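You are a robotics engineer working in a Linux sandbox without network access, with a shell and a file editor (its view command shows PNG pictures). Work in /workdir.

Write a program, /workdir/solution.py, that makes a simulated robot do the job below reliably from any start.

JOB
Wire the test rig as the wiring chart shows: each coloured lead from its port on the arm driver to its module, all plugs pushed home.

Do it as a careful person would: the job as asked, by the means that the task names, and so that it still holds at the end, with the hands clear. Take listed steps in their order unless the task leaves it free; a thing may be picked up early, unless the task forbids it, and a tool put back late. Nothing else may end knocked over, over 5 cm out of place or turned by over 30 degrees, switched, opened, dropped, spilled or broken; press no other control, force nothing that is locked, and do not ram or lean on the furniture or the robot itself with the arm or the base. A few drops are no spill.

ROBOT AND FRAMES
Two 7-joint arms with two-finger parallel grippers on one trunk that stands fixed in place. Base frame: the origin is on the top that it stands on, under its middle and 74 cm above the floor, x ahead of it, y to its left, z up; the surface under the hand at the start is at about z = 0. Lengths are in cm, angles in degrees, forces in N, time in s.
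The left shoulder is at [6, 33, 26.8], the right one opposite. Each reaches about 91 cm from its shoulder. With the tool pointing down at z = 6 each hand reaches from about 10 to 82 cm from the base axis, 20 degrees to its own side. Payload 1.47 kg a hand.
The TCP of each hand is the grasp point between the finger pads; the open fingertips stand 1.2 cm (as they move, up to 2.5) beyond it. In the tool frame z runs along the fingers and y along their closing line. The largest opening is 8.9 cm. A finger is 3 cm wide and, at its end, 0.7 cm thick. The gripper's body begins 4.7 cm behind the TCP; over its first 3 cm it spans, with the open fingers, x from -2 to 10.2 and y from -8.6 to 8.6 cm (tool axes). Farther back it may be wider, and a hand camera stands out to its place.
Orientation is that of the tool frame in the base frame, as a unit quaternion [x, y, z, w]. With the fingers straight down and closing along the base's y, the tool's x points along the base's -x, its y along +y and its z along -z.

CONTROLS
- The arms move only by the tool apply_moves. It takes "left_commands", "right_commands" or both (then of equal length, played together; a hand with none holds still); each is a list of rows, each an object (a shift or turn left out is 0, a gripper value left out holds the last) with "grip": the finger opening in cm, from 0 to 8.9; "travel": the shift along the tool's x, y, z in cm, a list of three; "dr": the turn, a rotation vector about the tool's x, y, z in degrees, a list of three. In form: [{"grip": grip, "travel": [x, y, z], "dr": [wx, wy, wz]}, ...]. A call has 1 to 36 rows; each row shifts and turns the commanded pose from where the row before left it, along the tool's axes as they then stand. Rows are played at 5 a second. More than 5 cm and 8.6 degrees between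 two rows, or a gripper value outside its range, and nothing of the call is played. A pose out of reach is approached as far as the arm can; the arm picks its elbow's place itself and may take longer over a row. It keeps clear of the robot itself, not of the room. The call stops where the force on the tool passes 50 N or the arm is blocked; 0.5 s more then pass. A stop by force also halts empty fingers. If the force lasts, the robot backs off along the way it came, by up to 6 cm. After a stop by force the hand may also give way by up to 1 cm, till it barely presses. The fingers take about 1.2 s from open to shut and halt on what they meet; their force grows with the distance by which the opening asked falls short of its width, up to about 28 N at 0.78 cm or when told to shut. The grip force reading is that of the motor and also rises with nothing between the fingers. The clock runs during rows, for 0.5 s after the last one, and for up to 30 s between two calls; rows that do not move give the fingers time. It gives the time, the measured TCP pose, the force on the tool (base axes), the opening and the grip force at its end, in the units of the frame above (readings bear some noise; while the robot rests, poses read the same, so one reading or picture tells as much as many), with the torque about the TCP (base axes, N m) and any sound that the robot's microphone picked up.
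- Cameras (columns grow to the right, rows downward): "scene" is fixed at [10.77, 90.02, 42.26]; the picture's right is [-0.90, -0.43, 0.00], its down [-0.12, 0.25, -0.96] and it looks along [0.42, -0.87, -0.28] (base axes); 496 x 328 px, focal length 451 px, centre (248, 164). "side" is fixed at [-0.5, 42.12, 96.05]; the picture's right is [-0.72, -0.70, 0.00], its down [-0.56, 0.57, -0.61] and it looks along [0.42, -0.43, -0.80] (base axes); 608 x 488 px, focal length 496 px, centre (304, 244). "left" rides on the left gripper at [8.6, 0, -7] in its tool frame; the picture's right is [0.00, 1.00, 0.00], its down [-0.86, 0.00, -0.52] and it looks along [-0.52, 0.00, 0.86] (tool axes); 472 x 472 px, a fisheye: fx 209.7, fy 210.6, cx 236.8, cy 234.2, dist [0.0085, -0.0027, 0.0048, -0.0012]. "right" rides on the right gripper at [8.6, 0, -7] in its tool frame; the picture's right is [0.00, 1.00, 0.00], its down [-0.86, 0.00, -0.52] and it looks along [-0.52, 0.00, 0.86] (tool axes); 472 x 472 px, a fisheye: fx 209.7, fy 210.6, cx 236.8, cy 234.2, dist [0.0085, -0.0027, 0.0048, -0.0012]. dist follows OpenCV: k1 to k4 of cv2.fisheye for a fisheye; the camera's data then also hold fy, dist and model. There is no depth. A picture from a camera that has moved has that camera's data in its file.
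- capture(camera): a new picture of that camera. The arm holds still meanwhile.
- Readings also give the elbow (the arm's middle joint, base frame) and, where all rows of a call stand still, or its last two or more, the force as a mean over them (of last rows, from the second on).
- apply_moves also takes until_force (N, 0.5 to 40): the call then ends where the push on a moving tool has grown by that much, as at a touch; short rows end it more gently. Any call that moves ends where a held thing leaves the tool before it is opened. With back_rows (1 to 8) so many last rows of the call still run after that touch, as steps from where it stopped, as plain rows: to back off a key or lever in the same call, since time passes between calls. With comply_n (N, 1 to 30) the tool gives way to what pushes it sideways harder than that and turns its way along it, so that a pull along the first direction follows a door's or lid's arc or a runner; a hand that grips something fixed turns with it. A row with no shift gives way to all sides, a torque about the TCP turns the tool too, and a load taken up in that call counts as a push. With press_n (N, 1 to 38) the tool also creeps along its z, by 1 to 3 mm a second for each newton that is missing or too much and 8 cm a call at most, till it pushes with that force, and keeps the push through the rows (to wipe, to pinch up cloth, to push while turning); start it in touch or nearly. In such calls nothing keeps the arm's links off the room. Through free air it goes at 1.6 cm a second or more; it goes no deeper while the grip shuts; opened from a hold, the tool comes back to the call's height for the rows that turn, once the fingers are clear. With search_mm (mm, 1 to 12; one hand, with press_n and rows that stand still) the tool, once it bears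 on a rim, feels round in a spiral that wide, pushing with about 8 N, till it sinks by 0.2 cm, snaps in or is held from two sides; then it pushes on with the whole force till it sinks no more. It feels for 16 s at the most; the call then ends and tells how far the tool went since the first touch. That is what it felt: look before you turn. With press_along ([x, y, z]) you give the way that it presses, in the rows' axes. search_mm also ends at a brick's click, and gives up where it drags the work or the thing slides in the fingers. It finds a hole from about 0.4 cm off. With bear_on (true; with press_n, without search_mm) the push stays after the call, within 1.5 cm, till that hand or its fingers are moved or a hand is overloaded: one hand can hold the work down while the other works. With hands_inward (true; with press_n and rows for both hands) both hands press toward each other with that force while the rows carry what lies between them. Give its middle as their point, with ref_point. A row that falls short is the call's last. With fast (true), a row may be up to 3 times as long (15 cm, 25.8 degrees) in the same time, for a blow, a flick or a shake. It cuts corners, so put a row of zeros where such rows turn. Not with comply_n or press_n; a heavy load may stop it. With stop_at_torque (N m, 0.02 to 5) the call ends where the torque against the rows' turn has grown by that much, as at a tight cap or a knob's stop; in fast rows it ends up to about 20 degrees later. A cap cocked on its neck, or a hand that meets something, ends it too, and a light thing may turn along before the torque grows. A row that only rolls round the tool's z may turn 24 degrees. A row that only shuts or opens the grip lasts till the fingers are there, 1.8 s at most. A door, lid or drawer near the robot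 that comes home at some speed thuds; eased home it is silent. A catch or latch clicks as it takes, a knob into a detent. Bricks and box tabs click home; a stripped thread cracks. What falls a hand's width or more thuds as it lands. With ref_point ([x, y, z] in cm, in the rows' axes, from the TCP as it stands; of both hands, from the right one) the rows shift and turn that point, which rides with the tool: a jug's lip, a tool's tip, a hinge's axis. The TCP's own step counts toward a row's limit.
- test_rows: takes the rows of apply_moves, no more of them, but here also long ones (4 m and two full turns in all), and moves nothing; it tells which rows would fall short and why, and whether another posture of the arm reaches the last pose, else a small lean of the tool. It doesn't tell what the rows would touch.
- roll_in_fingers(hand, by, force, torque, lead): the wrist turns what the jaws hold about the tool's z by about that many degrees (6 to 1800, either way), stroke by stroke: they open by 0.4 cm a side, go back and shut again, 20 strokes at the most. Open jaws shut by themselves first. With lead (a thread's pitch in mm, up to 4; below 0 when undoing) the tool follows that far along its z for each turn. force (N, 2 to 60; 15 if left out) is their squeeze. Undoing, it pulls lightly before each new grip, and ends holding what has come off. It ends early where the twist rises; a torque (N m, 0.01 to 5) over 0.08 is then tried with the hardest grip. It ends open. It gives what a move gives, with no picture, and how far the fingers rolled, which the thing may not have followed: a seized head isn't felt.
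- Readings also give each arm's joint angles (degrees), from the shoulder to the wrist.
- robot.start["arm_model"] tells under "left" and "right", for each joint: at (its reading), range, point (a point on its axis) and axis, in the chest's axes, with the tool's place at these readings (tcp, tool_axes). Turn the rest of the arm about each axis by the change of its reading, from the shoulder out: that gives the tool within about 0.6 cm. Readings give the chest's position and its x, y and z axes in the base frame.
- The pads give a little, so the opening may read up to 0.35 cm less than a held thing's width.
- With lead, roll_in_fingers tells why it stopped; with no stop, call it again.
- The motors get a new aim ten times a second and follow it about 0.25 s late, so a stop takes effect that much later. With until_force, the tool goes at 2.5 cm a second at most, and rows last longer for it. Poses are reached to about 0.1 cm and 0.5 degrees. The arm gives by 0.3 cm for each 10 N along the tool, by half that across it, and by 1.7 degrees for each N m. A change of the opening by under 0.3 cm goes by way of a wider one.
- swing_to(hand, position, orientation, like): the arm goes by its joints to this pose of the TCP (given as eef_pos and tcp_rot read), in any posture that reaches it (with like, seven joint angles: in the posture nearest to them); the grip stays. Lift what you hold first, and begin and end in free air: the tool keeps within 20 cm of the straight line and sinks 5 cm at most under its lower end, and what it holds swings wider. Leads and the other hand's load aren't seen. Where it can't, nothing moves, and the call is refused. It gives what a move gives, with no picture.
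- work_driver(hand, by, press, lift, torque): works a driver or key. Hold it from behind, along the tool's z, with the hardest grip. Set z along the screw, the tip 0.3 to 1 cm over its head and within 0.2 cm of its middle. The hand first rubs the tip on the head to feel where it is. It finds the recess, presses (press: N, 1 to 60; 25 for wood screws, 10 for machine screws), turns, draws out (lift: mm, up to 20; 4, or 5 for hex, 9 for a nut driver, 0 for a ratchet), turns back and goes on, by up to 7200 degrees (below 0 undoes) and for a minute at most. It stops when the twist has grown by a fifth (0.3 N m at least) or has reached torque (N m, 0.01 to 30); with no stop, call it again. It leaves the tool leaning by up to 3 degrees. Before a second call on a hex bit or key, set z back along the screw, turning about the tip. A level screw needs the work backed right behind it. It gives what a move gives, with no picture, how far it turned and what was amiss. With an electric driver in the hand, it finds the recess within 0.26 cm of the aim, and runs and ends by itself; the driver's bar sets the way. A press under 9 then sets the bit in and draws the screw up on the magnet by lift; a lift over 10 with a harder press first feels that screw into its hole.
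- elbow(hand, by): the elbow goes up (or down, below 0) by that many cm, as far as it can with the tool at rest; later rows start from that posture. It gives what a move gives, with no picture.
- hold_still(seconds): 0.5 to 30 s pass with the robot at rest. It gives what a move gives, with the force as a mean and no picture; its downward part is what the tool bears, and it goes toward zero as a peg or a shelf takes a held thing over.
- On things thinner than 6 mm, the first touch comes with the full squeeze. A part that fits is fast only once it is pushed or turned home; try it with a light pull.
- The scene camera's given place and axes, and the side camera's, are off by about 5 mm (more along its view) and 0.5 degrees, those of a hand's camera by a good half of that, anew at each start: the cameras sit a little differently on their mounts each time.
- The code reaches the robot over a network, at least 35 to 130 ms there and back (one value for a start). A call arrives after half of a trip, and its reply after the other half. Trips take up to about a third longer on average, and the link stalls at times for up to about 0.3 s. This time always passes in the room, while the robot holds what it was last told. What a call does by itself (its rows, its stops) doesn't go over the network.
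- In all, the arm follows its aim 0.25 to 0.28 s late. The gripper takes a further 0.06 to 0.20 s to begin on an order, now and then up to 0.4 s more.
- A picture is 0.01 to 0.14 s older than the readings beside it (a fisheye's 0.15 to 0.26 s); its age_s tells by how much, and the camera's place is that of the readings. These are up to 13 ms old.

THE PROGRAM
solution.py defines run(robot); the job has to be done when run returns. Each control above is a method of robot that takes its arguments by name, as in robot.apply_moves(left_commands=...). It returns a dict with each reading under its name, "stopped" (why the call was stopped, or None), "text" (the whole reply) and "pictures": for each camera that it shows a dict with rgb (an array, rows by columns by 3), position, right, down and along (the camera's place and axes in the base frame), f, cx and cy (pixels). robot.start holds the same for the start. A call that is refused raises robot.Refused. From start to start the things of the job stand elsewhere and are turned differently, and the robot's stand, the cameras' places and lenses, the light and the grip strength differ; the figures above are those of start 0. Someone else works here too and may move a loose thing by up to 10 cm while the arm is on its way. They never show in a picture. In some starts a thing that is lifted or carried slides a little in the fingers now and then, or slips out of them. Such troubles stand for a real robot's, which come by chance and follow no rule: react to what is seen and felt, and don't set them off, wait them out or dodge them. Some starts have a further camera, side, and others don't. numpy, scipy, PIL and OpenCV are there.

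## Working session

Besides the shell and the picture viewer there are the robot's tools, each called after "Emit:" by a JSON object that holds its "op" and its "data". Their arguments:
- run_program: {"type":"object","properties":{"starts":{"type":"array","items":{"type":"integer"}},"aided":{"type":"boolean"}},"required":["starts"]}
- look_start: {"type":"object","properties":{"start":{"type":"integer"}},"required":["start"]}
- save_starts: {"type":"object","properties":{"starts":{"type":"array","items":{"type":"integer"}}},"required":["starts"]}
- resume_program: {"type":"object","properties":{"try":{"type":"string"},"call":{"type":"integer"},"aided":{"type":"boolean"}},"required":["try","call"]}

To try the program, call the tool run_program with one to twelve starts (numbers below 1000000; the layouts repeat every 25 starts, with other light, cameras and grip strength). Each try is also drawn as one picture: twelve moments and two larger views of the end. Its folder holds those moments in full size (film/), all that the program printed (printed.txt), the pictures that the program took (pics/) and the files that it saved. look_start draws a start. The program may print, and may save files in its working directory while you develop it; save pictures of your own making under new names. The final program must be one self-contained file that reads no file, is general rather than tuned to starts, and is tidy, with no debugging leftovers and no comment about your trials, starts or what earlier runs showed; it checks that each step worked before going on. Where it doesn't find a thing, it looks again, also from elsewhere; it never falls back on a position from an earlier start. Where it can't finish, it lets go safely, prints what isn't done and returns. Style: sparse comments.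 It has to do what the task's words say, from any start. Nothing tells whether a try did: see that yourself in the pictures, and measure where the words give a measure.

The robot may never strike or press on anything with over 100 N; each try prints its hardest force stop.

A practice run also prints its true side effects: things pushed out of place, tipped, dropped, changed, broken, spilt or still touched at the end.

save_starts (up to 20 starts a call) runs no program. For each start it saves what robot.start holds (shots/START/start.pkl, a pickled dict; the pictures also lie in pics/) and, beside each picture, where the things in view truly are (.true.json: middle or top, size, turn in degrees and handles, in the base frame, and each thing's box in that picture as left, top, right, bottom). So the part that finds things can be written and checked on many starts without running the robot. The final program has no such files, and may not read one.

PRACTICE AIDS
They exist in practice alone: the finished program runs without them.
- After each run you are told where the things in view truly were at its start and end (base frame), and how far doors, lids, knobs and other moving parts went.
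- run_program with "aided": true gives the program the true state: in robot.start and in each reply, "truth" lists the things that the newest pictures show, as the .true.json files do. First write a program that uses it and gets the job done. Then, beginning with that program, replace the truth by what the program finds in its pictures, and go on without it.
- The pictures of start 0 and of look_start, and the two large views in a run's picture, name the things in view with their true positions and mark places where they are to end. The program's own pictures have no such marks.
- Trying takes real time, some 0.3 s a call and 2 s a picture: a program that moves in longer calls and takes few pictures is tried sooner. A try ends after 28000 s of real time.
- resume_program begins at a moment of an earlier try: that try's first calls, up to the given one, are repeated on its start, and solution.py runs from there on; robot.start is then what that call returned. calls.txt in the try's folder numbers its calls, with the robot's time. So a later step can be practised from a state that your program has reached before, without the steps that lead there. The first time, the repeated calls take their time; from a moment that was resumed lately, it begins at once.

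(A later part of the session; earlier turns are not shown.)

```bash
cd /workdir && cat src/a_core.py src/b_rig.py src/b_zchart.py src/c_plug.py
```

```text
"""Wire the test rig: read the chart, then put each lead's plugs into their sockets."""
import itertools
from collections import Counter
from contextlib import suppress
from functools import cached_property, lru_cache
from math import comb, dist

import cv2
import numpy as np
from scipy import ndimage as ndi
from scipy.optimize import least_squares
from scipy.sparse import csr_matrix
from scipy.sparse.csgraph import dijkstra
from scipy.spatial.distance import cdist
from scipy.spatial.transform import Rotation as Rot

# Rig frame: origin on the table under the middle of the driver's face, x into the face, y to the left.
SOCKETS = np.array([24.5, 15.5, 6.9, 2.3, -2.3, -6.9, -15.5, -24.5])
PORTS, MODULES = (2, 3, 4, 5), (0, 1, 6, 7)
SOCKET_Z, BOX_TOP, RIG_HALF = 4.0, 7.0, 29.0

# Plug frame: origin in the middle of the body's front face, x along the pin.
BODY, HALF, TAIL, PIN, WIRE = 3.0, 0.8, 4.1, 0.9, 0.2
LENGTH, KNOTS = 38., 61  # the wire between the plugs, and how many points stand for it
HUES = {'red': 0, 'yellow': 50, 'green': 140, 'blue': 220}
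UP = np.array([0., 0., 1.])


def wrap(a):
    return (a + 180) % 360 - 180


def turn(yaw, pitch=0., roll=0.):
    """Heading, nose-up pitch and roll as a matrix."""
    y, p, r = np.radians([yaw, -pitch, roll])
    cy, sy, cp, sp, cr, sr = np.cos(y), np.sin(y), np.cos(p), np.sin(p), np.cos(r), np.sin(r)
    return np.array([[cy * cp, cy * sp * sr - sy * cr, cy * sp * cr + sy * sr],
                     [sy * cp, sy * sp * sr + cy * cr, sy * sp * cr - cy * sr],
                     [-sp, cp * sr, cp * cr]])


class Frame:
    def __init__(self, origin=(0, 0, 0), axes=np.eye(3)):
        self.o, self.A = np.array(origin, float), np.array(axes, float)

    def out(self, p):
        return np.asarray(p, float) @ self.A.T + self.o

    def into(self, p):
        return (np.asarray(p, float) - self.o) @ self.A

    def __mul__(self, other):
        return Frame(self.out(other.o), self.A @ other.A)

    def __add__(self, shift):
        return Frame(self.o + shift, self.A)

    def inv(self):
        return Frame(self.into([0, 0, 0]), self.A.T)

    @property
    def yaw(self):
        return np.degrees(np.arctan2(self.A[1, 0], self.A[0, 0]))

    @property
    def pitch(self):
        return np.degrees(np.arcsin(np.clip(self.A[2, 0], -1, 1)))


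def posed(x, y, z, yaw=0., pitch=0.):
    return Frame([x, y, z], turn(yaw, pitch))


def flat(x, y, yaw, z=0.):
    return posed(x, y, z, yaw)


def grid(xs, ys, z):
    x, y = np.meshgrid(xs, ys, indexing='ij')
    return np.stack([x, y, np.full(x.shape, float(z))], -1)


def peak(m):
    """Row, column (to a fraction of a cell) and height of a map's highest point."""
    i, j = np.unravel_index(np.argmax(m), m.shape)

    def shift(v):
        return 0.5 * (v[0] - v[2]) / min(v[0] - 2 * v[1] + v[2], -1e-9) if len(v) == 3 else 0.
    return i + shift(m[max(i - 1, 0):i + 2, j]), j + shift(m[i, max(j - 1, 0):j + 2]), float(m[i, j])


class View:
    """A hand camera's picture; mount is that camera's error on its mount, shared by all its views."""

    def __init__(self, picture, mount, opening, ground):
        self.rgb = np.ascontiguousarray(picture['rgb'], np.uint8)
        self.gray = cv2.cvtColor(self.rgb, cv2.COLOR_RGB2GRAY).astype(np.float32)
        self.given = ground.inv() * Frame(picture['position'], np.array([picture[k] for k in ('right', 'down', 'along')]).T)
        self.f = np.array([picture['f'], picture.get('fy', picture['f'])])
        self.c = np.array([picture['cx'], picture['cy']])
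        self.k = np.array(picture['dist'])
        self.mount, self.opening = mount, opening

    def pose(self, mount=None):
        e = self.mount if mount is None else mount
        return self.given * Frame(e[:3], Rot.from_rotvec(e[3:], degrees=True).as_matrix())

    def stretch(self, angle):
        t, k = angle * angle, self.k
        return 1 + t * (k[0] + t * (k[1] + t * (k[2] + t * k[3])))

    def pixel(self, p, pose=None):
        q = (pose or self.pose()).into(p)
        r = np.hypot(q[..., 0], q[..., 1]) + 1e-9
        angle = np.minimum(np.arctan2(r, q[..., 2]), 1.5)
        return q[..., :2] * (angle * self.stretch(angle) / r)[..., None] * self.f + self.c

    def ray(self, uv):
        m = (np.asarray(uv, float) - self.c) / self.f
        d = np.hypot(m[..., 0], m[..., 1]) + 1e-9
        angle = d
        for _ in range(5):
            angle = d / self.stretch(angle)
        return np.concatenate([m * (np.sin(angle) / d)[..., None], np.cos(angle)[..., None]], -1) @ self.pose().A.T

    def on_level(self, uv, z):
        o, d = self.pose().o, self.ray(uv)
        return o + d * ((z - o[2]) / np.minimum(d[..., 2], -1e-3))[..., None]

    def sample(self, p, image=None, how=cv2.INTER_LINEAR):
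        image = self.gray if image is None else image
        uv = np.resize(self.pixel(p).astype(np.float32), (p.size // 3000 + 1, 1000, 2))
        values = cv2.remap(image, uv, None, how).reshape(-1, *image.shape[2:])
        return values[:p.size // 3].reshape(*p.shape[:-1], *image.shape[2:])

    @cached_property
    def clear(self):
        """Pixels inside the lens's circle that the hand's own parts don't hide."""
        h, w = self.gray.shape
        mask = cv2.circle(np.zeros((h, w), np.uint8), (w // 2, h // 2), w // 2 - 5, 1, -1)
        camera = Frame([-8.6, 0, 7], [[0, 0.856, 0.517], [1, 0, 0], [0, 0.517, -0.856]])
        gap, tip = self.opening / 2 - 0.4, 1.7 if self.opening > 8 else 2.9
        parts = [((-1.9, 1.9), (gap, gap + 1.6), (-tip, 3)), ((-1.9, 1.9), (gap, gap + 2.6), (2.2 - tip, 3)),
                 ((-2.3, 2.3), (gap, gap + 4), (3.6 - tip, 4.5)), ((-2.3, 2.3), (0, 9), (5 - tip, 5)),
                 ((-2.5, 2.5), (0, 9), (3.9, 9))]
        for part, side in itertools.product(parts, (1, -1)):
            corners = np.array(list(itertools.product(*[np.linspace(*p, 4) for p in part]))) * [1, side, 1]
            cv2.fillConvexPoly(mask, cv2.convexHull(self.pixel(corners, camera).round().astype(np.int32)), 0)
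        mask[int(self.pixel([-2.5, 0, 3.9], camera)[1]):] = 0
        return mask

    def shows(self, p):
        u, v = np.moveaxis(np.clip(self.pixel(p).round().astype(int), 0, len(self.clear) - 1), -1, 0)
        return self.clear[v, u] > 0

    @cached_property
    def colours(self):
        """For each lead's colour, the share of each pixel that it covers."""
        rgb = self.rgb.astype(np.float32)
        lit = rgb[(self.clear > 0) & (self.gray > np.median(self.gray[self.clear > 0]))]
        white = np.median(lit, 0)
        rgb = rgb / white
        hue, saturation, _ = cv2.split(cv2.cvtColor(rgb, cv2.COLOR_RGB2HSV))
        chroma = rgb.max(-1) - rgb.min(-1)
        thin = cv2.morphologyEx(chroma, cv2.MORPH_TOPHAT, np.ones((6, 6), np.uint8))
        vivid = (saturation > 0.28) & (chroma > 0.13) | (thin > np.maximum(0.06, 0.6 * chroma))
        shares = {}
        for name, wanted in HUES.items():
            core = (vivid & (abs(wrap(hue - wanted)) < (12 if name == 'yellow' else 25))).astype(np.uint8)
            near = cv2.dilate(core, np.ones((3, 3), np.uint8)) * (abs(wrap(hue - wanted)) < 45)
            level = cv2.dilate(chroma * core, np.ones((5, 5), np.uint8))
            shares[name] = (near * np.clip((chroma / np.maximum(level, 0.1) - 0.5) * 2 + 0.5, 0, 1)).astype(np.float32)
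        return shares


def detail(image, res, blur):
    image = np.log(image + 25)
    return cv2.GaussianBlur(image, (0, 0), blur / res) - cv2.GaussianBlur(image, (0, 0), 1 / res)


def driver_pattern(res):
    """The driver's lid from above, rows along the rig's x and columns along its y, with a margin."""
    fine = 0.025
    xs, ys = np.arange(0, 8.6, fine), np.arange(-11.6, 11.6, fine)
    lid = np.full((len(xs), len(ys)), 120, np.uint8)
    lid[np.ix_(xs < 7.2, abs(ys) < 9.7)] = 40
    words = [('ARM DRIVER', 5.5, 0, 1.25, 10.8)] + [(str(n + 1), 1.15, SOCKETS[s], 1.35, 0.95) for n, s in enumerate(PORTS)]
    for text, x, y, high, wide in words:
        ink = cv2.putText(np.zeros((90, 600), np.uint8), text, (10, 70), cv2.FONT_HERSHEY_SIMPLEX, 2, 220, 7)
        u, v, w, h = cv2.boundingRect(ink)
        ink = cv2.resize(ink[v:v + h, u:u + w], (round(wide / fine), round(high / fine)))[::-1, ::-1]
        i, j = round((x - high / 2) / fine), round((y - wide / 2 - ys[0]) / fine)
        spot = lid[i:i + ink.shape[0], j:j + ink.shape[1]]
        np.maximum(spot, ink, out=spot)
    lid = detail(lid.astype(np.float32), fine, 0.3)
    step = round(res / fine)
    return np.ascontiguousarray(lid[::step, ::step]), ys[0]


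def find_rig(view):
    """Rough pose of the rig from the driver's lid, and the quality of the match."""
    def match(around, yaws, res, reach_x, reach_y):
        pattern, y0 = driver_pattern(res)
        xs, ys = np.arange(-reach_x, reach_x + 8.6, res), np.arange(y0 - reach_y, reach_y - y0, res)
        found = []
        for yaw in yaws:
            frame = around * flat(0, 0, yaw)
            top = detail(view.sample(frame.out(grid(xs, ys, BOX_TOP))), res, 0.25)
            i, j, score = peak(cv2.matchTemplate(top, pattern, cv2.TM_CCOEFF_NORMED))
            found.append((frame * flat(i * res - reach_x, j * res - reach_y, 0), score))
        return max(found, key=lambda f: f[1])

    eye = view.pose().o
    rough, _ = match(flat(eye[0] + 15, eye[1], 0), np.arange(-36, 37, 3), 0.3, 24, 33)
    return match(rough, np.arange(-3, 3.1, 0.5), 0.1, 1, 1)


def socket_at(s, out=0.):
    return np.array([-out, SOCKETS[s], SOCKET_Z])


def face_patch(view, rig, middle, wide, high, res):
    """The rig's face around a point as seen from straight ahead."""
    u, v = np.meshgrid(np.arange(-wide, wide + res / 2, res), np.arange(-high, high + res / 2, res))
    return view.sample(rig.out(middle + np.stack([0 * u, -u, -v], -1)), how=cv2.INTER_CUBIC)


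def spot_socket(view, rig, s, reach):
    """Pixel of an empty socket near where it should be: a bright rim on the driver, a dark dot on a module."""
    res = 0.04
    eye = rig.into(view.pose().o) - socket_at(s)
    if abs(eye[1]) > -1.3 * eye[0] or not view.shows(rig.out(socket_at(s))):
        return None
    r = np.hypot(*np.meshgrid(*[np.arange(-0.64, 0.65, res)] * 2))
    pattern = np.exp(-((r - 0.36) / 0.09) ** 2) if s in PORTS else 1 / (1 + np.exp((0.31 - r) / 0.04))
    patch = face_patch(view, rig, socket_at(s), reach + 0.64, reach + 0.64, res)
    scores = cv2.matchTemplate(patch, pattern.astype(np.float32), cv2.TM_CCOEFF_NORMED)
    i, j, score = peak(scores)
    off = (np.array([j, i]) - (len(scores) - 1) / 2) * res
    if score < (0.6 if s in PORTS else 0.82) or abs(off).max() > reach - res:
        return None
    return view.pixel(rig.out(socket_at(s) - [0, *off]))


def adjust(rig, views, mount, reach):
    """Fit the rig's pose and the camera's mount error (in place) to the sockets seen; also counts those that agree."""
    seen = [(view, socket_at(s), uv) for view in views for s in range(len(SOCKETS))
            if (uv := spot_socket(view, rig, s, reach)) is not None]
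    if len(seen) < 4:
        return rig, 0

    def misses(x):
        return np.array([view.pixel(flat(*x[:3]).out(p), view.pose(x[3:])) - uv for view, p, uv in seen])

    x = np.r_[rig.o[:2], rig.yaw, mount]
    for scale in (2, 0.3):
        x = least_squares(lambda x: np.r_[misses(x).ravel(), x[3:] * 0.4], x, loss='cauchy', f_scale=scale).x
    mount[:] = x[3:]
    return flat(*x[:3]), (np.hypot(*misses(x).T) < 0.7).sum()


def word(patch):
    """Dark lettering cut out of a patch and brought to one size, with its ratio of width to height."""
    ink = np.clip(1 - patch / np.median(patch), 0, 1)
    ink /= max(np.percentile(ink, 97), 0.05)
    rows = ndi.gaussian_filter1d(ink.mean(1), 1)
    bands, _ = ndi.label(rows > 0.4 * rows[len(rows) // 3:-len(rows) // 3].max())
    middle = bands[len(rows) // 3:-len(rows) // 3]
    ink = ink[bands == np.bincount(middle, middle > 0).argmax()]
    columns = np.flatnonzero(ink.mean(0) > 0.22)
    if len(ink) < 5 or len(columns) < 10:
        return None
    ink = ink[:, columns[0]:columns[-1] + 1]
    picture = cv2.GaussianBlur(cv2.resize(ink, (96, 16), interpolation=cv2.INTER_AREA), (0, 0), 1.6, sigmaY=0.8)
    picture -= picture.mean()
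    return picture / np.linalg.norm(picture), ink.shape[1] / len(ink)


def module_name(views, s):
    """The name on a module's front, from the view that shows it best."""
    middle = socket_at(s) + [0, 0, 1.7]
    corners = middle + [[0, y, z] for y in np.linspace(-3, 3, 7) for z in (-0.7, 0.7)]

    def size(view):
        return view.shows(corners).all() * cv2.contourArea(cv2.convexHull(view.pixel(corners).astype(np.float32)))
    best = max(views, key=size)
    return word(face_patch(best, Frame(), middle, 2.96, 0.92, 0.04)) if size(best) > 150 else None


def chart_rows(view):
    """The chart's rows from the top down: the lead's colour and the module's name at the end of its bar."""
    res = 0.08
    u, v = np.meshgrid(np.arange(34, -34, -res), np.arange(50, 6, -res))
    wall = np.stack([np.full(u.shape, 30.), u, v], -1)
    shown = view.shows(wall)
    bars = []
    for colour in HUES:
        painted = (view.sample(wall, view.colours[colour]) > 0.5) & shown
        count, _, stats, middles = cv2.connectedComponentsWithStats(painted.astype(np.uint8))
        bars.append([(middles[n, 1], stats[n, 0] + stats[n, 2], colour) for n in range(1, count)
                     if stats[n, 2] > max(15, 1.5 * stats[n, 3])][:12])

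    def askew(rows):
        gaps = np.diff([r[0] for r in rows])
        return (np.ptp(gaps) + np.ptp([r[1] for r in rows]) + 1) / max(gaps.mean(), 1e-6)
    charts = [rows for rows in map(sorted, itertools.product(*bars)) if askew(rows) < 0.5]
    if not charts:
        return None
    rows = min(charts, key=lambda rows: rows[0][1] * -1 / (rows[-1][0] - rows[0][0]) + askew(rows))
    gap = (rows[-1][0] - rows[0][0]) / 3
    gray, found = view.sample(wall, how=cv2.INTER_CUBIC), []
    for row, end, colour in rows:
        box = np.s_[max(round(row - 0.33 * gap), 0):round(row + 0.33 * gap) + 1, round(end + 0.08 * gap):round(end + 2.5 * gap)]
        found.append((colour, word(gray[box]) if gray[box].size and shown[box].mean() > 0.97 else None))
    return found


def read_chart(view, views):
    """Each colour's port and module socket, or None where the reading isn't sure."""
    rows, names = chart_rows(view), [module_name(views, s) for s in MODULES]
    if rows is None or any(w is None for w in names + [w for _, w in rows]):
        return None
    alike = np.array([[(a[0] * b[0]).sum() - 0.5 * abs(np.log(a[1] / b[1])) for b in names] for _, a in rows])
    second, best = sorted((alike[range(4), p].sum(), p) for p in itertools.permutations(range(4)))[-2:]
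    if best[0] - second[0] < 0.2 or alike[range(4), best[1]].min() < 0.3:
        return None
    return {colour: (port, MODULES[m]) for (colour, _), port, m in zip(rows, PORTS, best[1])}


def plug_parts():
    """Corner points of the plug's convex parts: body, strain relief, start of the wire."""
    r = 0.29
    rounds = [np.array(d) / np.linalg.norm(d) for d in itertools.product((0, 1), repeat=3) if any(d)]
    body = [c * ([BODY / 2 - r, HALF - r, HALF - r] + r * d) - [BODY / 2, 0, 0]
            for c in np.array(list(itertools.product((-1, 1), repeat=3))) for d in rounds]
    a = np.linspace(0, 2 * np.pi, 10, endpoint=False)

    def ring(x, radius):
        return np.c_[np.full(len(a), x), radius * np.cos(a), radius * np.sin(a)]
    return [np.array(body), np.r_[ring(-BODY, 0.49), ring(-TAIL, 0.26)], np.r_[ring(-TAIL, WIRE), ring(-TAIL - 0.8, WIRE)]]


PARTS = plug_parts()


def silhouette(view, eye, plug, pixels, parts=PARTS):
    """How far pixels lie outside the plug's outline, the outline's normal there and its point on the plug."""
    found = []
    for part in parts:
        uv = view.pixel(plug.out(part), eye)
        a = cv2.convexHull(uv.astype(np.float32), returnPoints=False)[:, 0]
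        b = np.append(a[1:], a[0])
        edge = uv[b] - uv[a]
        length = np.maximum(np.hypot(*edge.T), 1e-9)
        normal = edge[:, ::-1] * [1, -1] / length[:, None]
        beyond = pixels @ normal.T - (uv[a] * normal).sum(1)
        k = beyond.argmax(1)
        t = np.clip(((pixels - uv[a[k]]) * edge[k]).sum(1) / length[k] ** 2, 0, 1)[:, None]
        found.append(np.column_stack([beyond[np.arange(len(k)), k], normal[k], part[a[k]] * (1 - t) + part[b[k]] * t]))
    found = np.array(found)
    found = found[found[..., 0].argmin(0), np.arange(len(pixels))]
    return found[:, 0], found[:, 1:3], found[:, 3:]


def plug_window(view, colour, plug, margin, held):
    """Usable pixels on and around the plug, with their share of its colour."""
    uv = view.pixel(plug.out(np.concatenate(PARTS[:2])))
    lo, hi = np.clip([uv.min(0) - margin, uv.max(0) + margin + 1], 0, len(view.gray)).astype(int)
    pixels = grid(np.arange(lo[0], hi[0]), np.arange(lo[1], hi[1]), 0)[..., :2].reshape(-1, 2)
    u, v = pixels.astype(int).T
    usable = silhouette(view, view.pose(), plug, pixels, PARTS[:2])[0] < margin
    whole = usable.sum()
    usable &= sum(view.colours[c][v, u] for c in HUES if c != colour) < 0.3
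    if not held:
        usable &= view.clear[v, u] > 0
    if usable.sum() > max(30, 0.55 * whole):
        return view, view.pose(), pixels[usable], view.colours[colour][v, u][usable]


def fit_plug(views, colour, guess, spread, margins=(6, 3), held=False):
    """Fit the plug's silhouette, starting at guess.

    spread: how far x, y, z, yaw, pitch and roll may be expected to differ from it (0: fixed).
    Gives the pose and the overlap of model and picture (0 to 1) in each view that shows the plug.
    """
    scale = np.diag(spread)[np.array(spread) > 0]
    step = np.zeros(len(scale))

    def place(step):
        x = step @ scale
        return guess * flat(-BODY / 2, 0, 0) * Frame(x[:3], turn(*x[3:])) * flat(BODY / 2, 0, 0)

    def drawn(distance, soft):
        return 1 / (1 + np.exp(np.clip(4 * (distance + 0.18) / soft, -20, 20)))

    for margin in margins:
        windows = [w for v in views if (w := plug_window(v, colour, place(step), margin, held))]
        if not windows:
            return place(step), []
        soft = margin / 2.2
        for _ in range(10):
            plug, nudged = place(step), [place(step + d) for d in np.eye(len(step)) * 0.01]
            normal_matrix, pull = np.eye(len(step)) * 0.25, -0.25 * step
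            for view, eye, pixels, seen in windows:
                distance, normal, point = silhouette(view, eye, plug, pixels)
                model = drawn(distance, soft)
                uv = view.pixel(np.array([p.out(point) for p in [plug] + nudged]), eye)
                slope = ((uv[1:] - uv[0]) * normal).sum(-1) * (400 / soft * model * (1 - model))
                weighted = slope / np.hypot(1, (seen - model) / 0.3)
                normal_matrix += weighted @ slope.T
                pull += weighted @ (seen - model)
            change = np.clip(np.linalg.solve(normal_matrix, pull), -1, 1)
            step += change
            if abs(change).max() < 0.012 * margin:
                break
    plug = place(step)
    models = [(drawn(silhouette(view, eye, plug, pixels)[0], 1.), seen) for view, eye, pixels, seen in windows]
    return plug, [np.minimum(*m).sum() / max(np.maximum(*m).sum(), 1) for m in models]
```

```bash
cd /workdir && cat src/d_bench.py src/e_hand.py src/f_grasp.py
```

```text
class Plug:
    def __init__(self, pose, socket=None, quality=1.):
        self.pose, self.socket, self.quality = pose, socket, quality
        self.middle, self.tail = pose.out([[-BODY / 2, 0, 0], [-TAIL, 0, 0]])
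        self.top = self.middle[2] + HALF + abs(pose.A[2, 0]) * BODY / 2

    @cached_property
    def balls(self):
        """Centres and radii of balls that fill the plug."""
        body = [(-x, y, 0.5, 0.3) for x in (0.3, 1.1, 1.9, 2.7) for y in (-0.5, 0.5)]
        balls = np.array(body + [(0.65, 0, 0, 0.25), (-3.5, 0, 0, 0.4), (-3.9 if self.socket is None else -4.8, 0, 0, 0.3)])
        return np.c_[self.pose.out(balls[:, :3] * [1, 1, 0]) + np.outer(balls[:, 2], UP), balls[:, 3]]


def span(path):
    return np.linalg.norm(np.diff(path, axis=-2), axis=-1).sum(-1)


def distances(path):
    return np.r_[0, np.cumsum(np.linalg.norm(np.diff(path, axis=0), axis=1))]


def resample(path):
    along = distances(path)
    return np.column_stack([np.interp(np.linspace(0, along[-1], KNOTS), along, x) for x in path.T])


def crossings(a, b):
    """Indices of the segments of path a and of path b that cross as seen from above."""
    def straddles(p, q):
        d = np.diff(p, axis=0)
        side = np.outer(d[:, 0], q[:, 1]) - np.outer(d[:, 1], q[:, 0]) > (d[:, 0] * p[1:, 1] - d[:, 1] * p[1:, 0])[:, None]
        return side[:, 1:] != side[:, :-1]
    return np.nonzero(straddles(a, b) & straddles(b, a).T)


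def seamless(view):
    """The view's colour shares in layers, without the grey seams where two colours blend."""
    layers, square = np.dstack(list(view.colours.values())), np.ones((3, 3), np.uint8)
    near = cv2.dilate(layers, square, iterations=2) > 0.5
    seam = cv2.morphologyEx(layers.sum(2), cv2.MORPH_CLOSE, square) - layers.sum(2)
    return layers + near * (seam * (near.sum(2) > 1) / 2)[..., None]


class Bench:
    """The leads before the rig, carved out of several views.

    plugs[colour] holds the plugs found, wires[colour] points along the wire from the first of them on,
    and loops[colour] the points of any curl that this way cuts off.
    """
    RES, LOW, SHAPE = np.array([0.25, 0.25, 0.3]), np.array([-42, -44, 0.2]), (168, 353, 24)

    def __init__(self, views, seated):
        self.views, self.seated = views, seated
        cells = np.indices(self.SHAPE, np.int16).reshape(3, -1).T
        table = self.where(cells[::self.SHAPE[2]])
        least, count = np.ones(len(cells), np.float32), np.zeros(len(cells), np.int16)
        shares = np.zeros((len(cells), len(HUES)), np.float32)
        for view in views:
            blurred = cv2.GaussianBlur(seamless(view), (5, 5), 0.8)
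            seen = view.sample(self.where(cells), np.where(view.clear[..., None], blurred, np.float32(99)))
            total = seen @ np.ones(len(HUES), np.float32)
            cells, least, shares, count, seen, total = (a[total > 0.15] for a in (cells, least, shares, count, seen, total))
            shown = total < 1.5
            least, shares, count = np.minimum(least, total), shares + seen * shown[:, None], count + shown
        cells, least, shares, count = (a[count >= 2] for a in (cells, least, shares, count))
        self.plugs, self.wires, self.loops = {}, {}, {}
        for colour, share in zip(HUES, shares.T):
            own = (share > 0.33 * shares.sum(1)) & (share > 0.7)
            score = np.zeros(self.SHAPE, np.float32)
            score[tuple(cells.T)] = np.where(own, least * np.minimum(share / count + 0.3, 1), 0.02)
            self.plugs[colour] = self.find_plugs(colour, score > 0.25)
            top, spots = self.from_above(score)
            likely = sum(view.shows(table) & (view.sample(table, view.colours[colour]) < 0.2) for view in views) < 2
            wire = self.wires[colour] = self.trace(self.plugs[colour], top, spots, likely)
            spots = spots[(top > 0.35) & (wire is not None and span(wire) < LENGTH - 4)]
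            known = [*([] if wire is None else wire), *(b[:3] for p in self.plugs[colour] for b in p.balls), UP]
            self.loops[colour] = spots[cdist(spots[:, :2], np.array(known)[:, :2]).min(1) > 1.5]
        self.sort_crossings()

    @property
    def complete(self):
        return all(len(self.plugs[c]) == 2 for c in HUES)

    def where(self, cells):
        return self.LOW + cells * self.RES

    def find_plugs(self, colour, filled):
        cells = np.argwhere(filled)
        points = self.where(cells)
        found = []
        for s in range(len(SOCKETS)):
            home = Frame(socket_at(s))
            expected = self.seated.get(s) == colour
            if (abs(home.into(points) - [-BODY / 2, 0, 0]) < [BODY / 2, HALF, HALF]).all(1).sum() > (100 if expected else 200):
                pose, overlap = fit_plug(self.views, colour, home, (0.5, 0, 0, 0, 0, 0))
                if overlap and np.median(overlap) > (0.5 if expected else 0.72):
                    found.append(Plug(pose, s, np.median(overlap)))
        ball = np.linalg.norm((np.moveaxis(np.indices((5, 5, 3)), 0, -1) - [2, 2, 1]) * self.RES, axis=-1) < 0.62
        names = ndi.label(ndi.binary_erosion(filled, ball, mask=filled), np.ones((3, 3, 3)))[0][tuple(cells.T)]
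        blobs = [points[names == n] for n in range(1, names.max(initial=0) + 1)]
        for blob in sorted(blobs, key=lambda b: abs(np.log(len(b) / 200)) + (abs(b[0, 1]) > RIG_HALF + 3)):
            for _ in range(3):
                for plug in found:
                    blob = blob[~(abs(plug.pose.into(blob) - [-2, 0, 0]) < [2.8, 1.2, 1.6]).all(1)]
                if not 12 < len(blob) < 2000 or sum(p.quality > 0.85 or p.socket is not None for p in found) > 1:
                    break
                apart = np.linalg.norm(blob - blob.mean(0), axis=1)
                part = np.linalg.norm(blob - blob[apart.argmax()], axis=1) < (2.6 if apart.max() > 2.2 else 9)
                plug = self.fit_loose(colour, blob[part], points)
                if plug and all(np.linalg.norm(p.middle - plug.middle) > 1.4 for p in found):
                    found.append(plug)
                blob = blob[~part]
        return sorted(found, key=lambda p: (p.socket is None, -p.quality))[:2]

    def fit_loose(self, colour, core, points):
        middle = core.mean(0)
        wire = points[abs(np.linalg.norm(points - middle, axis=1) - 3.8) < 0.8] - middle
        if len(wire) < 5:
            return None
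        along = np.linalg.svd((core - middle)[:, :2], full_matrices=False)[2][0]
        yaw = np.degrees(np.arctan2(along[1], along[0])) + 180 * ((wire[:, :2] @ along).mean() > 0)
        best = Plug(Frame(), None, 0.)
        for by in (0, 180, 60, 300, 120, 240):
            guess = flat(*middle[:2], yaw + by, max(HALF, middle[2] - 0.3)) * flat(BODY / 2, 0, 0)
            pose, overlap = fit_plug(self.views, colour, guess, (0.5, 0.5, 0.2, 15, 4, 4))
            plug = Plug(pose, None, np.median(overlap) if len(overlap) > 1 else 0.)
            if plug.quality > best.quality and plug.middle[2] > 0.4:
                best = plug
            if best.quality > 0.86 or by == 180 and not 0.5 < best.quality < 0.8:
                break
        return best if best.quality > 0.72 else None

    def from_above(self, score):
        """Each column's best score, and its place at the height where its colour lies."""
        top, weight = score.max(2).ravel(), (score ** 4).reshape(-1, self.SHAPE[2]) + 1e-12
        level = weight @ np.arange(self.SHAPE[2]) / weight.sum(1)
        return top, self.where(np.c_[(*np.divmod(np.arange(top.size), self.SHAPE[1]), level)])

    def trace(self, plugs, top, spots, likely):
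        """The cheapest way over the colour's cells from one plug's tail to the other's, or as far as it leads."""
        index = np.arange(top.size).reshape(self.SHAPE[:2])
        toll = np.where(top > 0.1, 1 / (top + 0.1) ** 2, np.where(likely, 14, np.where(top > 0, 30, 200)))
        for plug in plugs:
            body = flat(*plug.middle[:2], plug.pose.yaw).into(spots)
            toll[(abs(body[:, :2]) < [2, 1.2]).all(1) & (spots[:, 2] < plug.middle[2] + 2)] = 200
        links = [(index[:-1], index[1:], 1), (index[:, :-1], index[:, 1:], 1),
                 (index[:-1, :-1], index[1:, 1:], 1.41), (index[:-1, 1:], index[1:, :-1], 1.41)]
        a, b, far = np.hstack([np.reshape(np.broadcast_arrays(*link), (3, -1)) for link in links])
        a, b = a.astype(int), b.astype(int)
        graph = csr_matrix(((toll[a] + toll[b]) * far / 2, (a, b)), (top.size, top.size))

        def way(first, last=None):
            cost, before = dijkstra(graph, False, first, True)
            if last is None:
                rest = np.flatnonzero(before >= 0)
                steps = dijkstra(csr_matrix((np.ones(len(rest)), (before[rest], rest)), graph.shape), True, first)
                last = np.argmax(8 * steps - cost)
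            path = [last]
            while path[-1] != first:
                path.append(before[path[-1]])
            return path[::-1]

        ends = [np.argmin(np.linalg.norm((spots - p.tail)[:, :2], axis=1)) for p in plugs]
        path = way(*ends) if ends else way(way(np.argmax(top * (abs(spots[:, 1]) < RIG_HALF)))[-1])
        if len(path) < 10:
            return None if len(plugs) < 2 else resample(np.array([p.tail for p in plugs]))
        points, sure = spots[path], top[path] > 0.3
        sure[[0, -1]] = True
        for k, plug in zip((0, -1), plugs):
            points[k] = plug.tail
        points[:, 2] = ndi.median_filter(np.interp(range(len(path)), np.flatnonzero(sure), points[sure, 2]), 7, mode='nearest')
        return resample(ndi.gaussian_filter1d(points, 1.5, axis=0, mode='nearest'))

    def sort_crossings(self):
        """Where two wires cross at about one height, the one whose colour shows there lies on top."""
        for pair in itertools.combinations([c for c in HUES if self.wires[c] is not None], 2):
            wires = [self.wires[c] for c in pair]
            for knots in zip(*crossings(*wires)):
                near = [w[max(k - 1, 0):k + 3] for w, k in zip(wires, knots)]
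                if abs(near[0][:, 2].mean() - near[1][:, 2].mean()) < 0.7:
                    lines = [resample(n) for n in near]
                    shown = [sum(v.sample(line, v.colours[c]).min() for v in self.views if v.shows(line).all())
                             for c, line in zip(pair, lines)]
                    upper, lower = near if shown[0] > shown[1] else near[::-1]
                    lower[:, 2] = max(WIRE, min(lower[:, 2].mean(), upper[:, 2].mean() - 2 * WIRE))
                    upper[:, 2] = np.maximum(upper[:, 2], lower[0, 2] + 2 * WIRE)


FLIP = np.diag([-1., 1., -1.])
TIPS = 2.47  # how far the nearly shut fingertips stand beyond the TCP
WIDE, OVER = 8.9, 12.  # the largest opening, and the height of the empty hand's way
ELBOW_UP, ELBOW_OUT = [30, -17, 0, 128, 0, 70, -148], [-20, 30, 70, 145, -35, 45, -160]


class Hand:
    """One arm. Its frame is the TCP's, but with z up the fingers and the camera behind; poses are given in ground."""

    def __init__(self, robot, name):
        self.robot, self.name = robot, name
        self.side = 1 if name == 'left' else -1
        self.shoulder = np.array([6, 33 * self.side, 26.8])
        self.ground, self.mount = Frame(), np.zeros(6)
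        self.sounds = []
        self.read(robot.start)

    def read(self, reply):
        axes = Rot.from_quat(reply[self.name + '_tcp_rot']).as_matrix() @ FLIP
        self.frame = self.ground.inv() * Frame(reply[self.name + '_eef_pos'], axes)
        self.width, self.joints = reply[self.name + '_width'], reply[self.name + '_joint angles']
        self.sounds += [line for line in reply['text'].splitlines() if line.startswith('heard')]
        self.force = np.array(reply[self.name + '_contact_force']) @ self.ground.A
        self.stopped = reply['stopped']

    def heard(self, sound):
        """How many such sounds there were since the last time of asking."""
        count = len(self.sounds)
        self.sounds = [line for line in self.sounds if sound not in line]
        return count - len(self.sounds)

    def wrist(self, frame):
        """The wrist's distance from the shoulder, and the yaw counted on from where the last joint's range begins."""
        wrist = (self.ground * frame).out([0, 0, 25]) - self.shoulder
        heading = np.degrees(np.arctan2(wrist[1], wrist[0])) - self.ground.yaw
        twist = wrap((frame.yaw - heading) * self.side - 135) + 135
        return np.linalg.norm(wrist), twist, heading + twist * self.side

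    def reaches(self, frame):
        distance, twist, _ = self.wrist(frame)
        return 19 < distance < 69.5 and -30 < twist < 305

    def rows(self, frames, step):
        rows, frame = [], self.frame
        for goal in frames:
            last = np.array([*frame.o, frame.yaw, frame.pitch])
            change = np.array([*(goal.o - frame.o), wrap(goal.yaw - frame.yaw), goal.pitch - frame.pitch])
            n = int(np.ceil(max(np.linalg.norm(change[:3]) / step, np.hypot(*change[3:]) / 7, 1e-6)))
            for k in range(1, n + 1):
                to = posed(*(last + change * k / n))
                d = frame.inv() * to
                rows.append({'travel': (FLIP @ d.o).tolist(),
                             'dr': (FLIP @ Rot.from_matrix(d.A).as_rotvec(degrees=True)).tolist()})
                frame = to
        return rows

    def play(self, rows, **options):
        """An elbow that is swung aside near the shoulder is raised on the way, or the first joint would run to its end."""
        while rows:
            cramped = self.joints[1] < -10 and self.joints[2] < -45 and not options
            now, rows = (rows[:4], rows[4:]) if cramped else (rows[:24], rows[24:])
            self.read(self.robot.apply_moves(**{self.name + '_commands': now}, **options))
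            if self.stopped:
                break
            if cramped and rows:
                self.raise_elbow()

    def raise_elbow(self):
        self.read(self.robot.elbow(hand=self.name, by=20))

    def near(self, frame, within):
        turned = Rot.from_matrix(frame.A.T @ self.frame.A).magnitude()
        return np.linalg.norm(frame.o - self.frame.o) < within and np.degrees(turned) < 0.7 + 4 * within

    def move(self, *frames, step=4.5, grip=None, within=0.6, **options):
        """Go through the frames; tells whether the hand got to the last one."""
        rows = self.rows(frames, step)
        if grip is not None:
            rows[0]['grip'] = grip
        self.play(rows, **options)
        for _ in range(2):
            if not self.stopped and not self.near(frames[-1], within):
                if abs(self.joints[2]) > 45 and not self.near(frames[-1], 0.6):
                    self.raise_elbow()
                self.play(self.rows(frames[-1:], step), **options)
        return not self.stopped and self.near(frames[-1], max(within, 0.3))

    def at_height(self, z):
        return self.frame + max(z - self.frame.o[2], 0) * UP

    def travel(self, goal, height=0., **options):
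        """Take the empty hand to goal by way of the given height, turning the way that the wrist allows."""
        height = max(height, goal.o[2], self.frame.o[2])
        wound = self.side * (self.joints[6] + 160)
        yaw = (wound + wrap(self.frame.yaw - wound) + self.wrist(goal)[2]) / 2
        midway = posed(*(self.frame.o + goal.o)[:2] / 2, height, yaw, (self.frame.pitch + goal.pitch) / 2)
        return self.move(self.at_height(height), midway, goal + (height - goal.o[2]) * UP, goal, **options)

    def swing(self, goal, posture):
        """Go high above goal by the joints, into about that posture."""
        self.move(self.at_height(24))
        goal = self.ground * goal + (25 - goal.o[2]) * UP
        try:
            self.read(self.robot.swing_to(hand=self.name, position=goal.o.tolist(), like=posture,
                                          orientation=Rot.from_matrix(goal.A @ FLIP).as_quat().tolist()))
        except self.robot.Refused:
            self.raise_elbow()

    def straighten(self):
        """Regain the elbow-up posture, which the arm leaves where its last joint is at an end."""
        if abs(self.joints[2]) > 35:
            self.swing(self.ground.inv() * flat(38, 12 * self.side, 0), ELBOW_UP)

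    def hover(self, goal, opening):
        """Travel to a place over the work; the elbow goes out where the last joint can't turn far enough."""
        if self.wrist(goal)[1] < 4:
            self.swing(goal, ELBOW_OUT)
        return self.travel(goal, OVER, grip=opening)

    def grip(self, opening):
        self.play([{'grip': opening}])

    def look(self):
        self.read(self.robot.hold_still(seconds=0.5))
        return View(self.robot.capture(camera=self.name)['pictures'][self.name], self.mount, self.width, self.ground)


JAWS, PINCH = 2.4, 1.8  # openings to go round a plug and round a wire
TRUNK = 8.  # the room kept round the middle of the robot


def finger_thickness(h):
    return np.interp(h, [-TIPS, 1.2, 1.7, 3, 3.8, 4.3, 4.5], [0.75, 0.9, 1.3, 2.6, 4, 4.9, 5.7])


def gripper_outline():
    h = np.arange(-TIPS, 9, 0.4)
    x, y = np.interp(h, [1.2, 1.7, 3, 4.2, 4.3], [1.5, 1.3, 0.9, 0.7, 2]), finger_thickness(h) + 1.4
    camera = list(itertools.product((-7, -11.5), (-3, 3), (4.7,)))
    return np.concatenate([np.c_[i * x, j * y, h] for i in (1, -1) for j in (1, -1)] + [camera])


OUTLINE = gripper_outline()


def rig_gap(points):
    """Least distance of the points from the rig: its base plate, its boxes and what stands on the modules."""
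    x, y, z = points[:, 0], abs(points[:, 1]), points[:, 2]
    solids = [np.maximum(-0.3 - x, z - 1.2), np.maximum(-x, z - BOX_TOP), np.max([1 - x, z - 12.5, 11.5 - y], 0)]
    return np.maximum(np.min(solids, 0), y - RIG_HALF - 1).min()


def finger_gap(frame, opening, balls):
    """Least distance of the balls from the room that the fingers sweep as they come down and shut."""
    x, y, h = frame.into(balls[:, :3]).T
    return (np.max([abs(x) - 1.5, abs(y) - opening / 2 - finger_thickness(h), -TIPS - h], 0) - balls[:, 3]).min(initial=9)


def feasible(hand, frame):
    outline = frame.out(OUTLINE)
    return hand.reaches(frame) and rig_gap(outline) > 0.2 and np.hypot(*hand.ground.out(outline)[:, :2].T).min() > TRUNK


def way_in(hand, frame, opening, top, balls):
    """The frames for the fingers to pass on their way down to frame; None if there is no room.

    Where wires cover the place, the fingers come down beside it, shut, and brush them off just above top.
    """
    plugs = balls[balls[:, 3] > WIRE]
    if not feasible(hand, frame) or finger_gap(frame, opening, plugs) < 0:
        return None
    if finger_gap(frame, opening, balls) > 0.05:
        return []
    above, ahead = frame + (top + 0.12 - frame.out(OUTLINE)[:, 2].min()) * UP, turn(frame.yaw)
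    starts = [(np.hypot(x, y) + 0.3 * x, above + ahead @ [x, y, 0]) for x in range(-4, 5) for y in np.arange(-4, 4.5, 0.5)]
    starts = [(cost - 6 * min(gap, 0.7), start) for cost, start in starts if (gap := finger_gap(start, 0, balls)) > 0.25]
    for _, start in sorted(starts, key=lambda option: option[0]):
        if feasible(hand, start) and finger_gap(start + (above.o - start.o) / 2, 0, plugs) > 0.2:
            return [start, above]
    return None


# How far behind the plug's front the fingers take it, their lean to its tail, their tips' height over its axis,
# and whether the hand faces backwards.
GRASPS = [(1.95, 0, -0.3, 0), (2.4, 0, -0.3, 0), (2.4, 15, -0.22, 0), (2.9, 0, -0.3, 0), (2.9, 15, -0.22, 0),
          (1.95, 0, 0.05, 0), (2.4, 15, 0.15, 0), (1.95, 25, 0.03, 1), (1.7, -15, -0.22, 0), (1.95, 0, -0.3, 1)]


def grasp_frame(plug, grasp):
    back, lean, rise, backwards = grasp
    return posed(*plug.out([-back, 0, 0]) + rise * UP, plug.yaw, lean) * posed(0, 0, TIPS, 180 * backwards)


def awkwardness(hand, plug):
    """The cost, in moves, of the trouble that the rig and the arm's reach give in taking this plug."""
    for n, cost in ((0, 0), (4, 0.3), (7, 1), (8, 1)):
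        if plug.quality and feasible(hand, grasp_frame(plug.pose, GRASPS[n])):
            return cost + max(abs(plug.pose.yaw) - 40, 0) / 60
    return TUG
```

```bash
cd /workdir && cat src/g_plan.py
```

```text
BRUSH, TUG = 2.2, 6.  # the cost, in moves, of having to brush wires off a plug, and to tug it free by its own
SPOTS = [(x, side * y) for x in (-5, -9, -15, -19.5) for y in (2.5, 7, 11, 15.5, 20, 24.5, 29) for side in (1, -1)]
BEZIER = np.array([[comb(5, k) * t ** k * (1 - t) ** (5 - k) for k in range(6)] for t in np.linspace(0, 1, 30)])
ALONG = np.linspace(0, LENGTH, KNOTS)


def unit(v):
    return v / (np.linalg.norm(v) + 1e-9)


def drape(a, b):
    """The likely course of the wire between two plugs."""
    back_a, back_b = -a.pose.A[:, 0], -b.pose.A[:, 0]
    middle, across = (a.tail + b.tail) / 2, 8 * unit(b.tail - a.tail)
    taut = BEZIER @ [a.tail, a.tail + 5 * back_a, middle - across, middle + across, b.tail + 5 * back_b, b.tail]
    bulge = np.outer(BEZIER[:, 2] + BEZIER[:, 3], unit(back_a + back_b))
    depths = np.arange(0, 32, 4.)
    wire = resample(taut + bulge * np.interp(LENGTH, span(taut + depths[:, None, None] * bulge), depths))
    falls = [p.tail[2] - (0.1 if p.socket is None else 0.21) * s for p, s in ((a, ALONG), (b, ALONG[::-1]))]
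    wire[:, 2] = np.maximum(np.max(falls, 0), WIRE)
    return wire


@lru_cache(None)
def placed(x, y=None, yaw=0):
    """A foreseen plug: in the socket x, or lying at x, y."""
    return Plug(Frame(socket_at(x)), x) if y is None else Plug(flat(x, y, yaw, HALF))


def relaxed(plug, other):
    """A loose plug turns till its wire leaves it about as a free bow would."""
    if plug.socket is not None:
        return plug
    chord, yaw = other.tail - plug.tail, plug.pose.yaw
    bow = np.interp(np.linalg.norm(chord), [7, 17, 25, 31, LENGTH], [95, 83, 60, 42, 0])
    off = min((wrap(np.degrees(np.arctan2(chord[1], chord[0])) + 180 + s * bow - yaw) for s in (1, -1)), key=abs)
    if abs(off) < 15 or not plug.quality:
        return plug
    return placed(*plug.pose.o[:2], 10 * round((yaw + off - np.copysign(10, off)) / 10))


class Lead:
    """Two plugs and the wire from the first to the second, as seen or (with no wire given) as foreseen."""

    def __init__(self, plugs, wire=None, loop=np.empty((0, 3))):
        self.plugs, self.seen, self.loop = plugs, wire is not None, loop
        self.wire = wire if self.seen else drape(*plugs)
        self.loose = any(p.socket is None for p in plugs)

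    @cached_property
    def balls(self):
        x, y, z = np.r_[self.wire, self.loop].T
        return np.r_[np.c_[x, y, np.where(z < 0.5, WIRE, z), np.full(len(z), WIRE)], self.plugs[0].balls, self.plugs[1].balls]

    def beyond(self, end, length=5.):
        """The lead's balls without one plug and the given length of its wire."""
        along = np.linspace(0, span(self.wire), KNOTS)[::1 - 2 * end]
        return np.r_[self.balls[:KNOTS + len(self.loop)][np.r_[along, [LENGTH] * len(self.loop)] > length], self.plugs[1 - end].balls]

    def flips(self, end, y):
        """Whether this plug passes its partner on the way to y."""
        return (y - self.plugs[1 - end].pose.o[1]) * (self.plugs[end].pose.o[1] - self.plugs[1 - end].pose.o[1]) < 0

    def after(self, end, goal):
        """The lead with one plug taken to a socket or a spot, and the cost of the strain that puts on it."""
        old, other = self.plugs[end], self.plugs[1 - end]
        new = placed(*goal) if isinstance(goal, tuple) else placed(goal)
        chord = (new.pose.o - other.pose.o) * [1, 1, 0]
        apart = np.linalg.norm(chord)
        if other.socket is None:
            strain = max(apart - 29, 0) * 0.25
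            if apart > 33:
                other = placed(*(other.pose.o + unit(chord) * (apart - 33))[:2].round(), round(other.pose.yaw, -1))
        else:
            strain = max(apart - 28, 0) * 0.4 + max(apart - 32, 0) * 3
        strain += max(6 - abs(chord[1]), 0) * 0.4
        if self.flips(end, new.pose.o[1]):
            strain += 4 if None in (new.socket, other.socket) else 2.5
        if new.socket is None:
            strain += 0.3 + max(5 - np.linalg.norm(new.pose.o - old.pose.o), 0)
        for _ in range(2):
            new, other = relaxed(new, other), relaxed(other, new)
        return foreseen((other, new) if end else (new, other)), strain


foreseen = lru_cache(20000)(Lead)


def crowding(plug, balls, sure=False):
    """How surely (0 to 1) the balls are in the fingers' way at this plug: those of plugs, the raised ones, and all."""
    p = plug.pose.into(balls[:, :3])
    gaps = np.maximum(abs(p[:, 0] + 1.8) - 1.7, abs(p[:, 1]) - 2.05) - balls[:, 3]
    solid, raised = gaps[balls[:, 3] > WIRE].min(), gaps[balls[:, 2] > 0.55].min(initial=9)
    gaps = np.array([solid, raised, raised]) * 5 if sure else np.array([2 * solid, raised - 0.2, gaps.min() + 0.3]) * 0.8
    return 0.5 - 0.5 * np.tanh(gaps)


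TAKING, TAKING_BURIED, LAYING = np.array([[TUG - BRUSH, BRUSH, 0], [TUG - BRUSH, 0, BRUSH], [3, 3, 0.5]])


class Planner:
    """Orders the moves so that no plug gets buried under a wire or is lifted from beneath one.

    A move is (colour, end, goal), the goal being a socket or a spot to lay the plug down for the time being.
    """

    def __init__(self, hand, leads, wiring, home, tries):
        self.leads, self.wiring, self.home, self.tries = leads, wiring, home, tries
        self.rng = np.random.default_rng(0)
        self.awkward = lru_cache(None)(lambda plug: awkwardness(hand, plug))
        for name in ('alone', 'crowded', 'crossed', 'played'):
            setattr(self, name, lru_cache(50000)(getattr(self, name)))

    def alone(self, lead, end, goal):
        """A move as if no other lead were there: its outcome, effort, trouble in grasping, and how it drags on a wire above."""
        moved, strain = lead.after(end, goal)
        way = abs(moved.plugs[end].middle[1] - lead.plugs[end].middle[1])
        trouble = self.awkward(lead.plugs[end]) + crowding(lead.plugs[end], lead.beyond(end), lead.seen) @ TAKING
        winding = 3 if lead.flips(end, moved.plugs[end].pose.o[1]) else 2 if isinstance(goal, tuple) else 1
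        return moved, 1 + strain + way / 200, trouble, (1 + way / 10) * winding

    @staticmethod
    def crowded(lead, end, other):
        return (np.array([TAKING, TAKING_BURIED, LAYING]) @ crowding(lead.plugs[end], other.balls, lead.seen and other.seen)).tolist()

    @staticmethod
    def crossed(lead, other):
        return [(int(i), int(j), bool(lead.wire[i, 2] < other.wire[j, 2])) for i, j in zip(*crossings(lead.wire, other.wire))]

    def hooks(self, lead, end, stamps, other, others_stamps):
        """How badly another wire lies over this one; the part near a plug that was moved later lies on top."""
        def layer(stamps, knot):
            return max(stamps[0] * (knot < 42), stamps[1] * (knot > 18))
        return sum(1 - 0.8 * abs(end - i / KNOTS) for i, j, lower in self.crossed(lead, other)
                   if (layer(stamps, i), not lower) < (layer(others_stamps, j), True))

    def played(self, plan):
        """The cost of these moves, the leads after them, and for each plug the number of its last move."""
        if not plan:
            return 0., self.leads, {c: (0, 0) for c in self.leads}
        total, leads, stamps = self.played(plan[:-1])
        (colour, end, goal), n = plan[-1], len(plan)
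        lead, own = leads[colour], stamps[colour]
        moved, effort, trouble, drag = self.alone(lead, end, goal)
        total += effort + self.tries[colour, end] * (0.5 * 0.7 ** n + 0.7 * isinstance(goal, tuple))
        for c, other in leads.items():
            if c != colour:
                trouble += self.crowded(lead, end, other)[max(stamps[c]) > own[end]]
                if hooked := self.hooks(lead, end, own, other, stamps[c]):
                    detour = sum(dist(moved.plugs[end].tail, p.tail) for p in other.plugs)
                    total += drag * hooked * (2 if other.loose else min(0.4 + 0.1 * max(detour - 32, 0), 1.5))
                if isinstance(goal, tuple):
                    total += self.crowded(moved, end, other)[2]
        total += min(trouble, TUG + 0.2 * trouble)
        return total, {**leads, colour: moved}, {**stamps, colour: (own[0], n) if end else (n, own[1])}

    def cost(self, plan):
        return self.played(tuple(plan))[0]

    def mended(self, plan):
        """The plan with one last move into a fitting socket for each plug that isn't home, and none after it."""
        goals = {}
        for colour, lead in self.leads.items():
            def agreement(sockets):
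                return sum(2 * (lead.plugs[e].socket == s) + ((colour, e, s) in plan) for e, s in enumerate(sockets))
            for end, socket in enumerate(max(itertools.permutations(self.wiring[colour]), key=agreement)):
                if not (lead.plugs[end].socket == socket and socket in self.home):
                    goals[colour, end] = socket
        moves = []
        for colour, end, goal in plan:
            if (colour, end) in goals:
                moves.append((colour, end, goal if isinstance(goal, tuple) else goals.pop((colour, end))))
        return moves + [(*plug, socket) for plug, socket in goals.items()]

    def varied(self, plan):
        plan, pick = list(plan), self.rng.integers
        n, kind = pick(len(plan)), pick(10)
        colour, end, goal = plan[n]
        spot = colour, end, SPOTS[pick(len(SPOTS))]
        if kind < 3:
            plan.insert(pick(len(plan)), plan.pop(n))
        elif kind < 5:
            rest = [m for m in plan if m[0] != colour]
            n = pick(len(rest) + 1)
            plan = rest[:n] + [m for m in plan if m[0] == colour] + rest[n:]
        elif kind < 6:
            plan = [(c, e, sum(self.wiring[c]) - g if c == colour and not isinstance(g, tuple) else g) for c, e, g in plan]
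        elif isinstance(goal, tuple):
            plan[n:n + 1] = [spot] if kind < 9 else []
        elif kind < 8:
            plan.insert(pick(n + 1), spot)
        return self.mended(plan)

    def improve(self, plan, rounds):
        """Simulated annealing, starting from the plan so far."""
        best = plan = self.mended(plan)
        least = cost = self.cost(plan)
        for heat in np.tile(np.geomspace(2, 0.3, 150 * len(plan) ** 2), rounds):
            trial = self.varied(plan)
            if (new := self.cost(trial)) < cost + heat * self.rng.exponential():
                plan, cost = trial, new
                if cost < least - 0.05:
                    best, least = plan, cost
        return best
```

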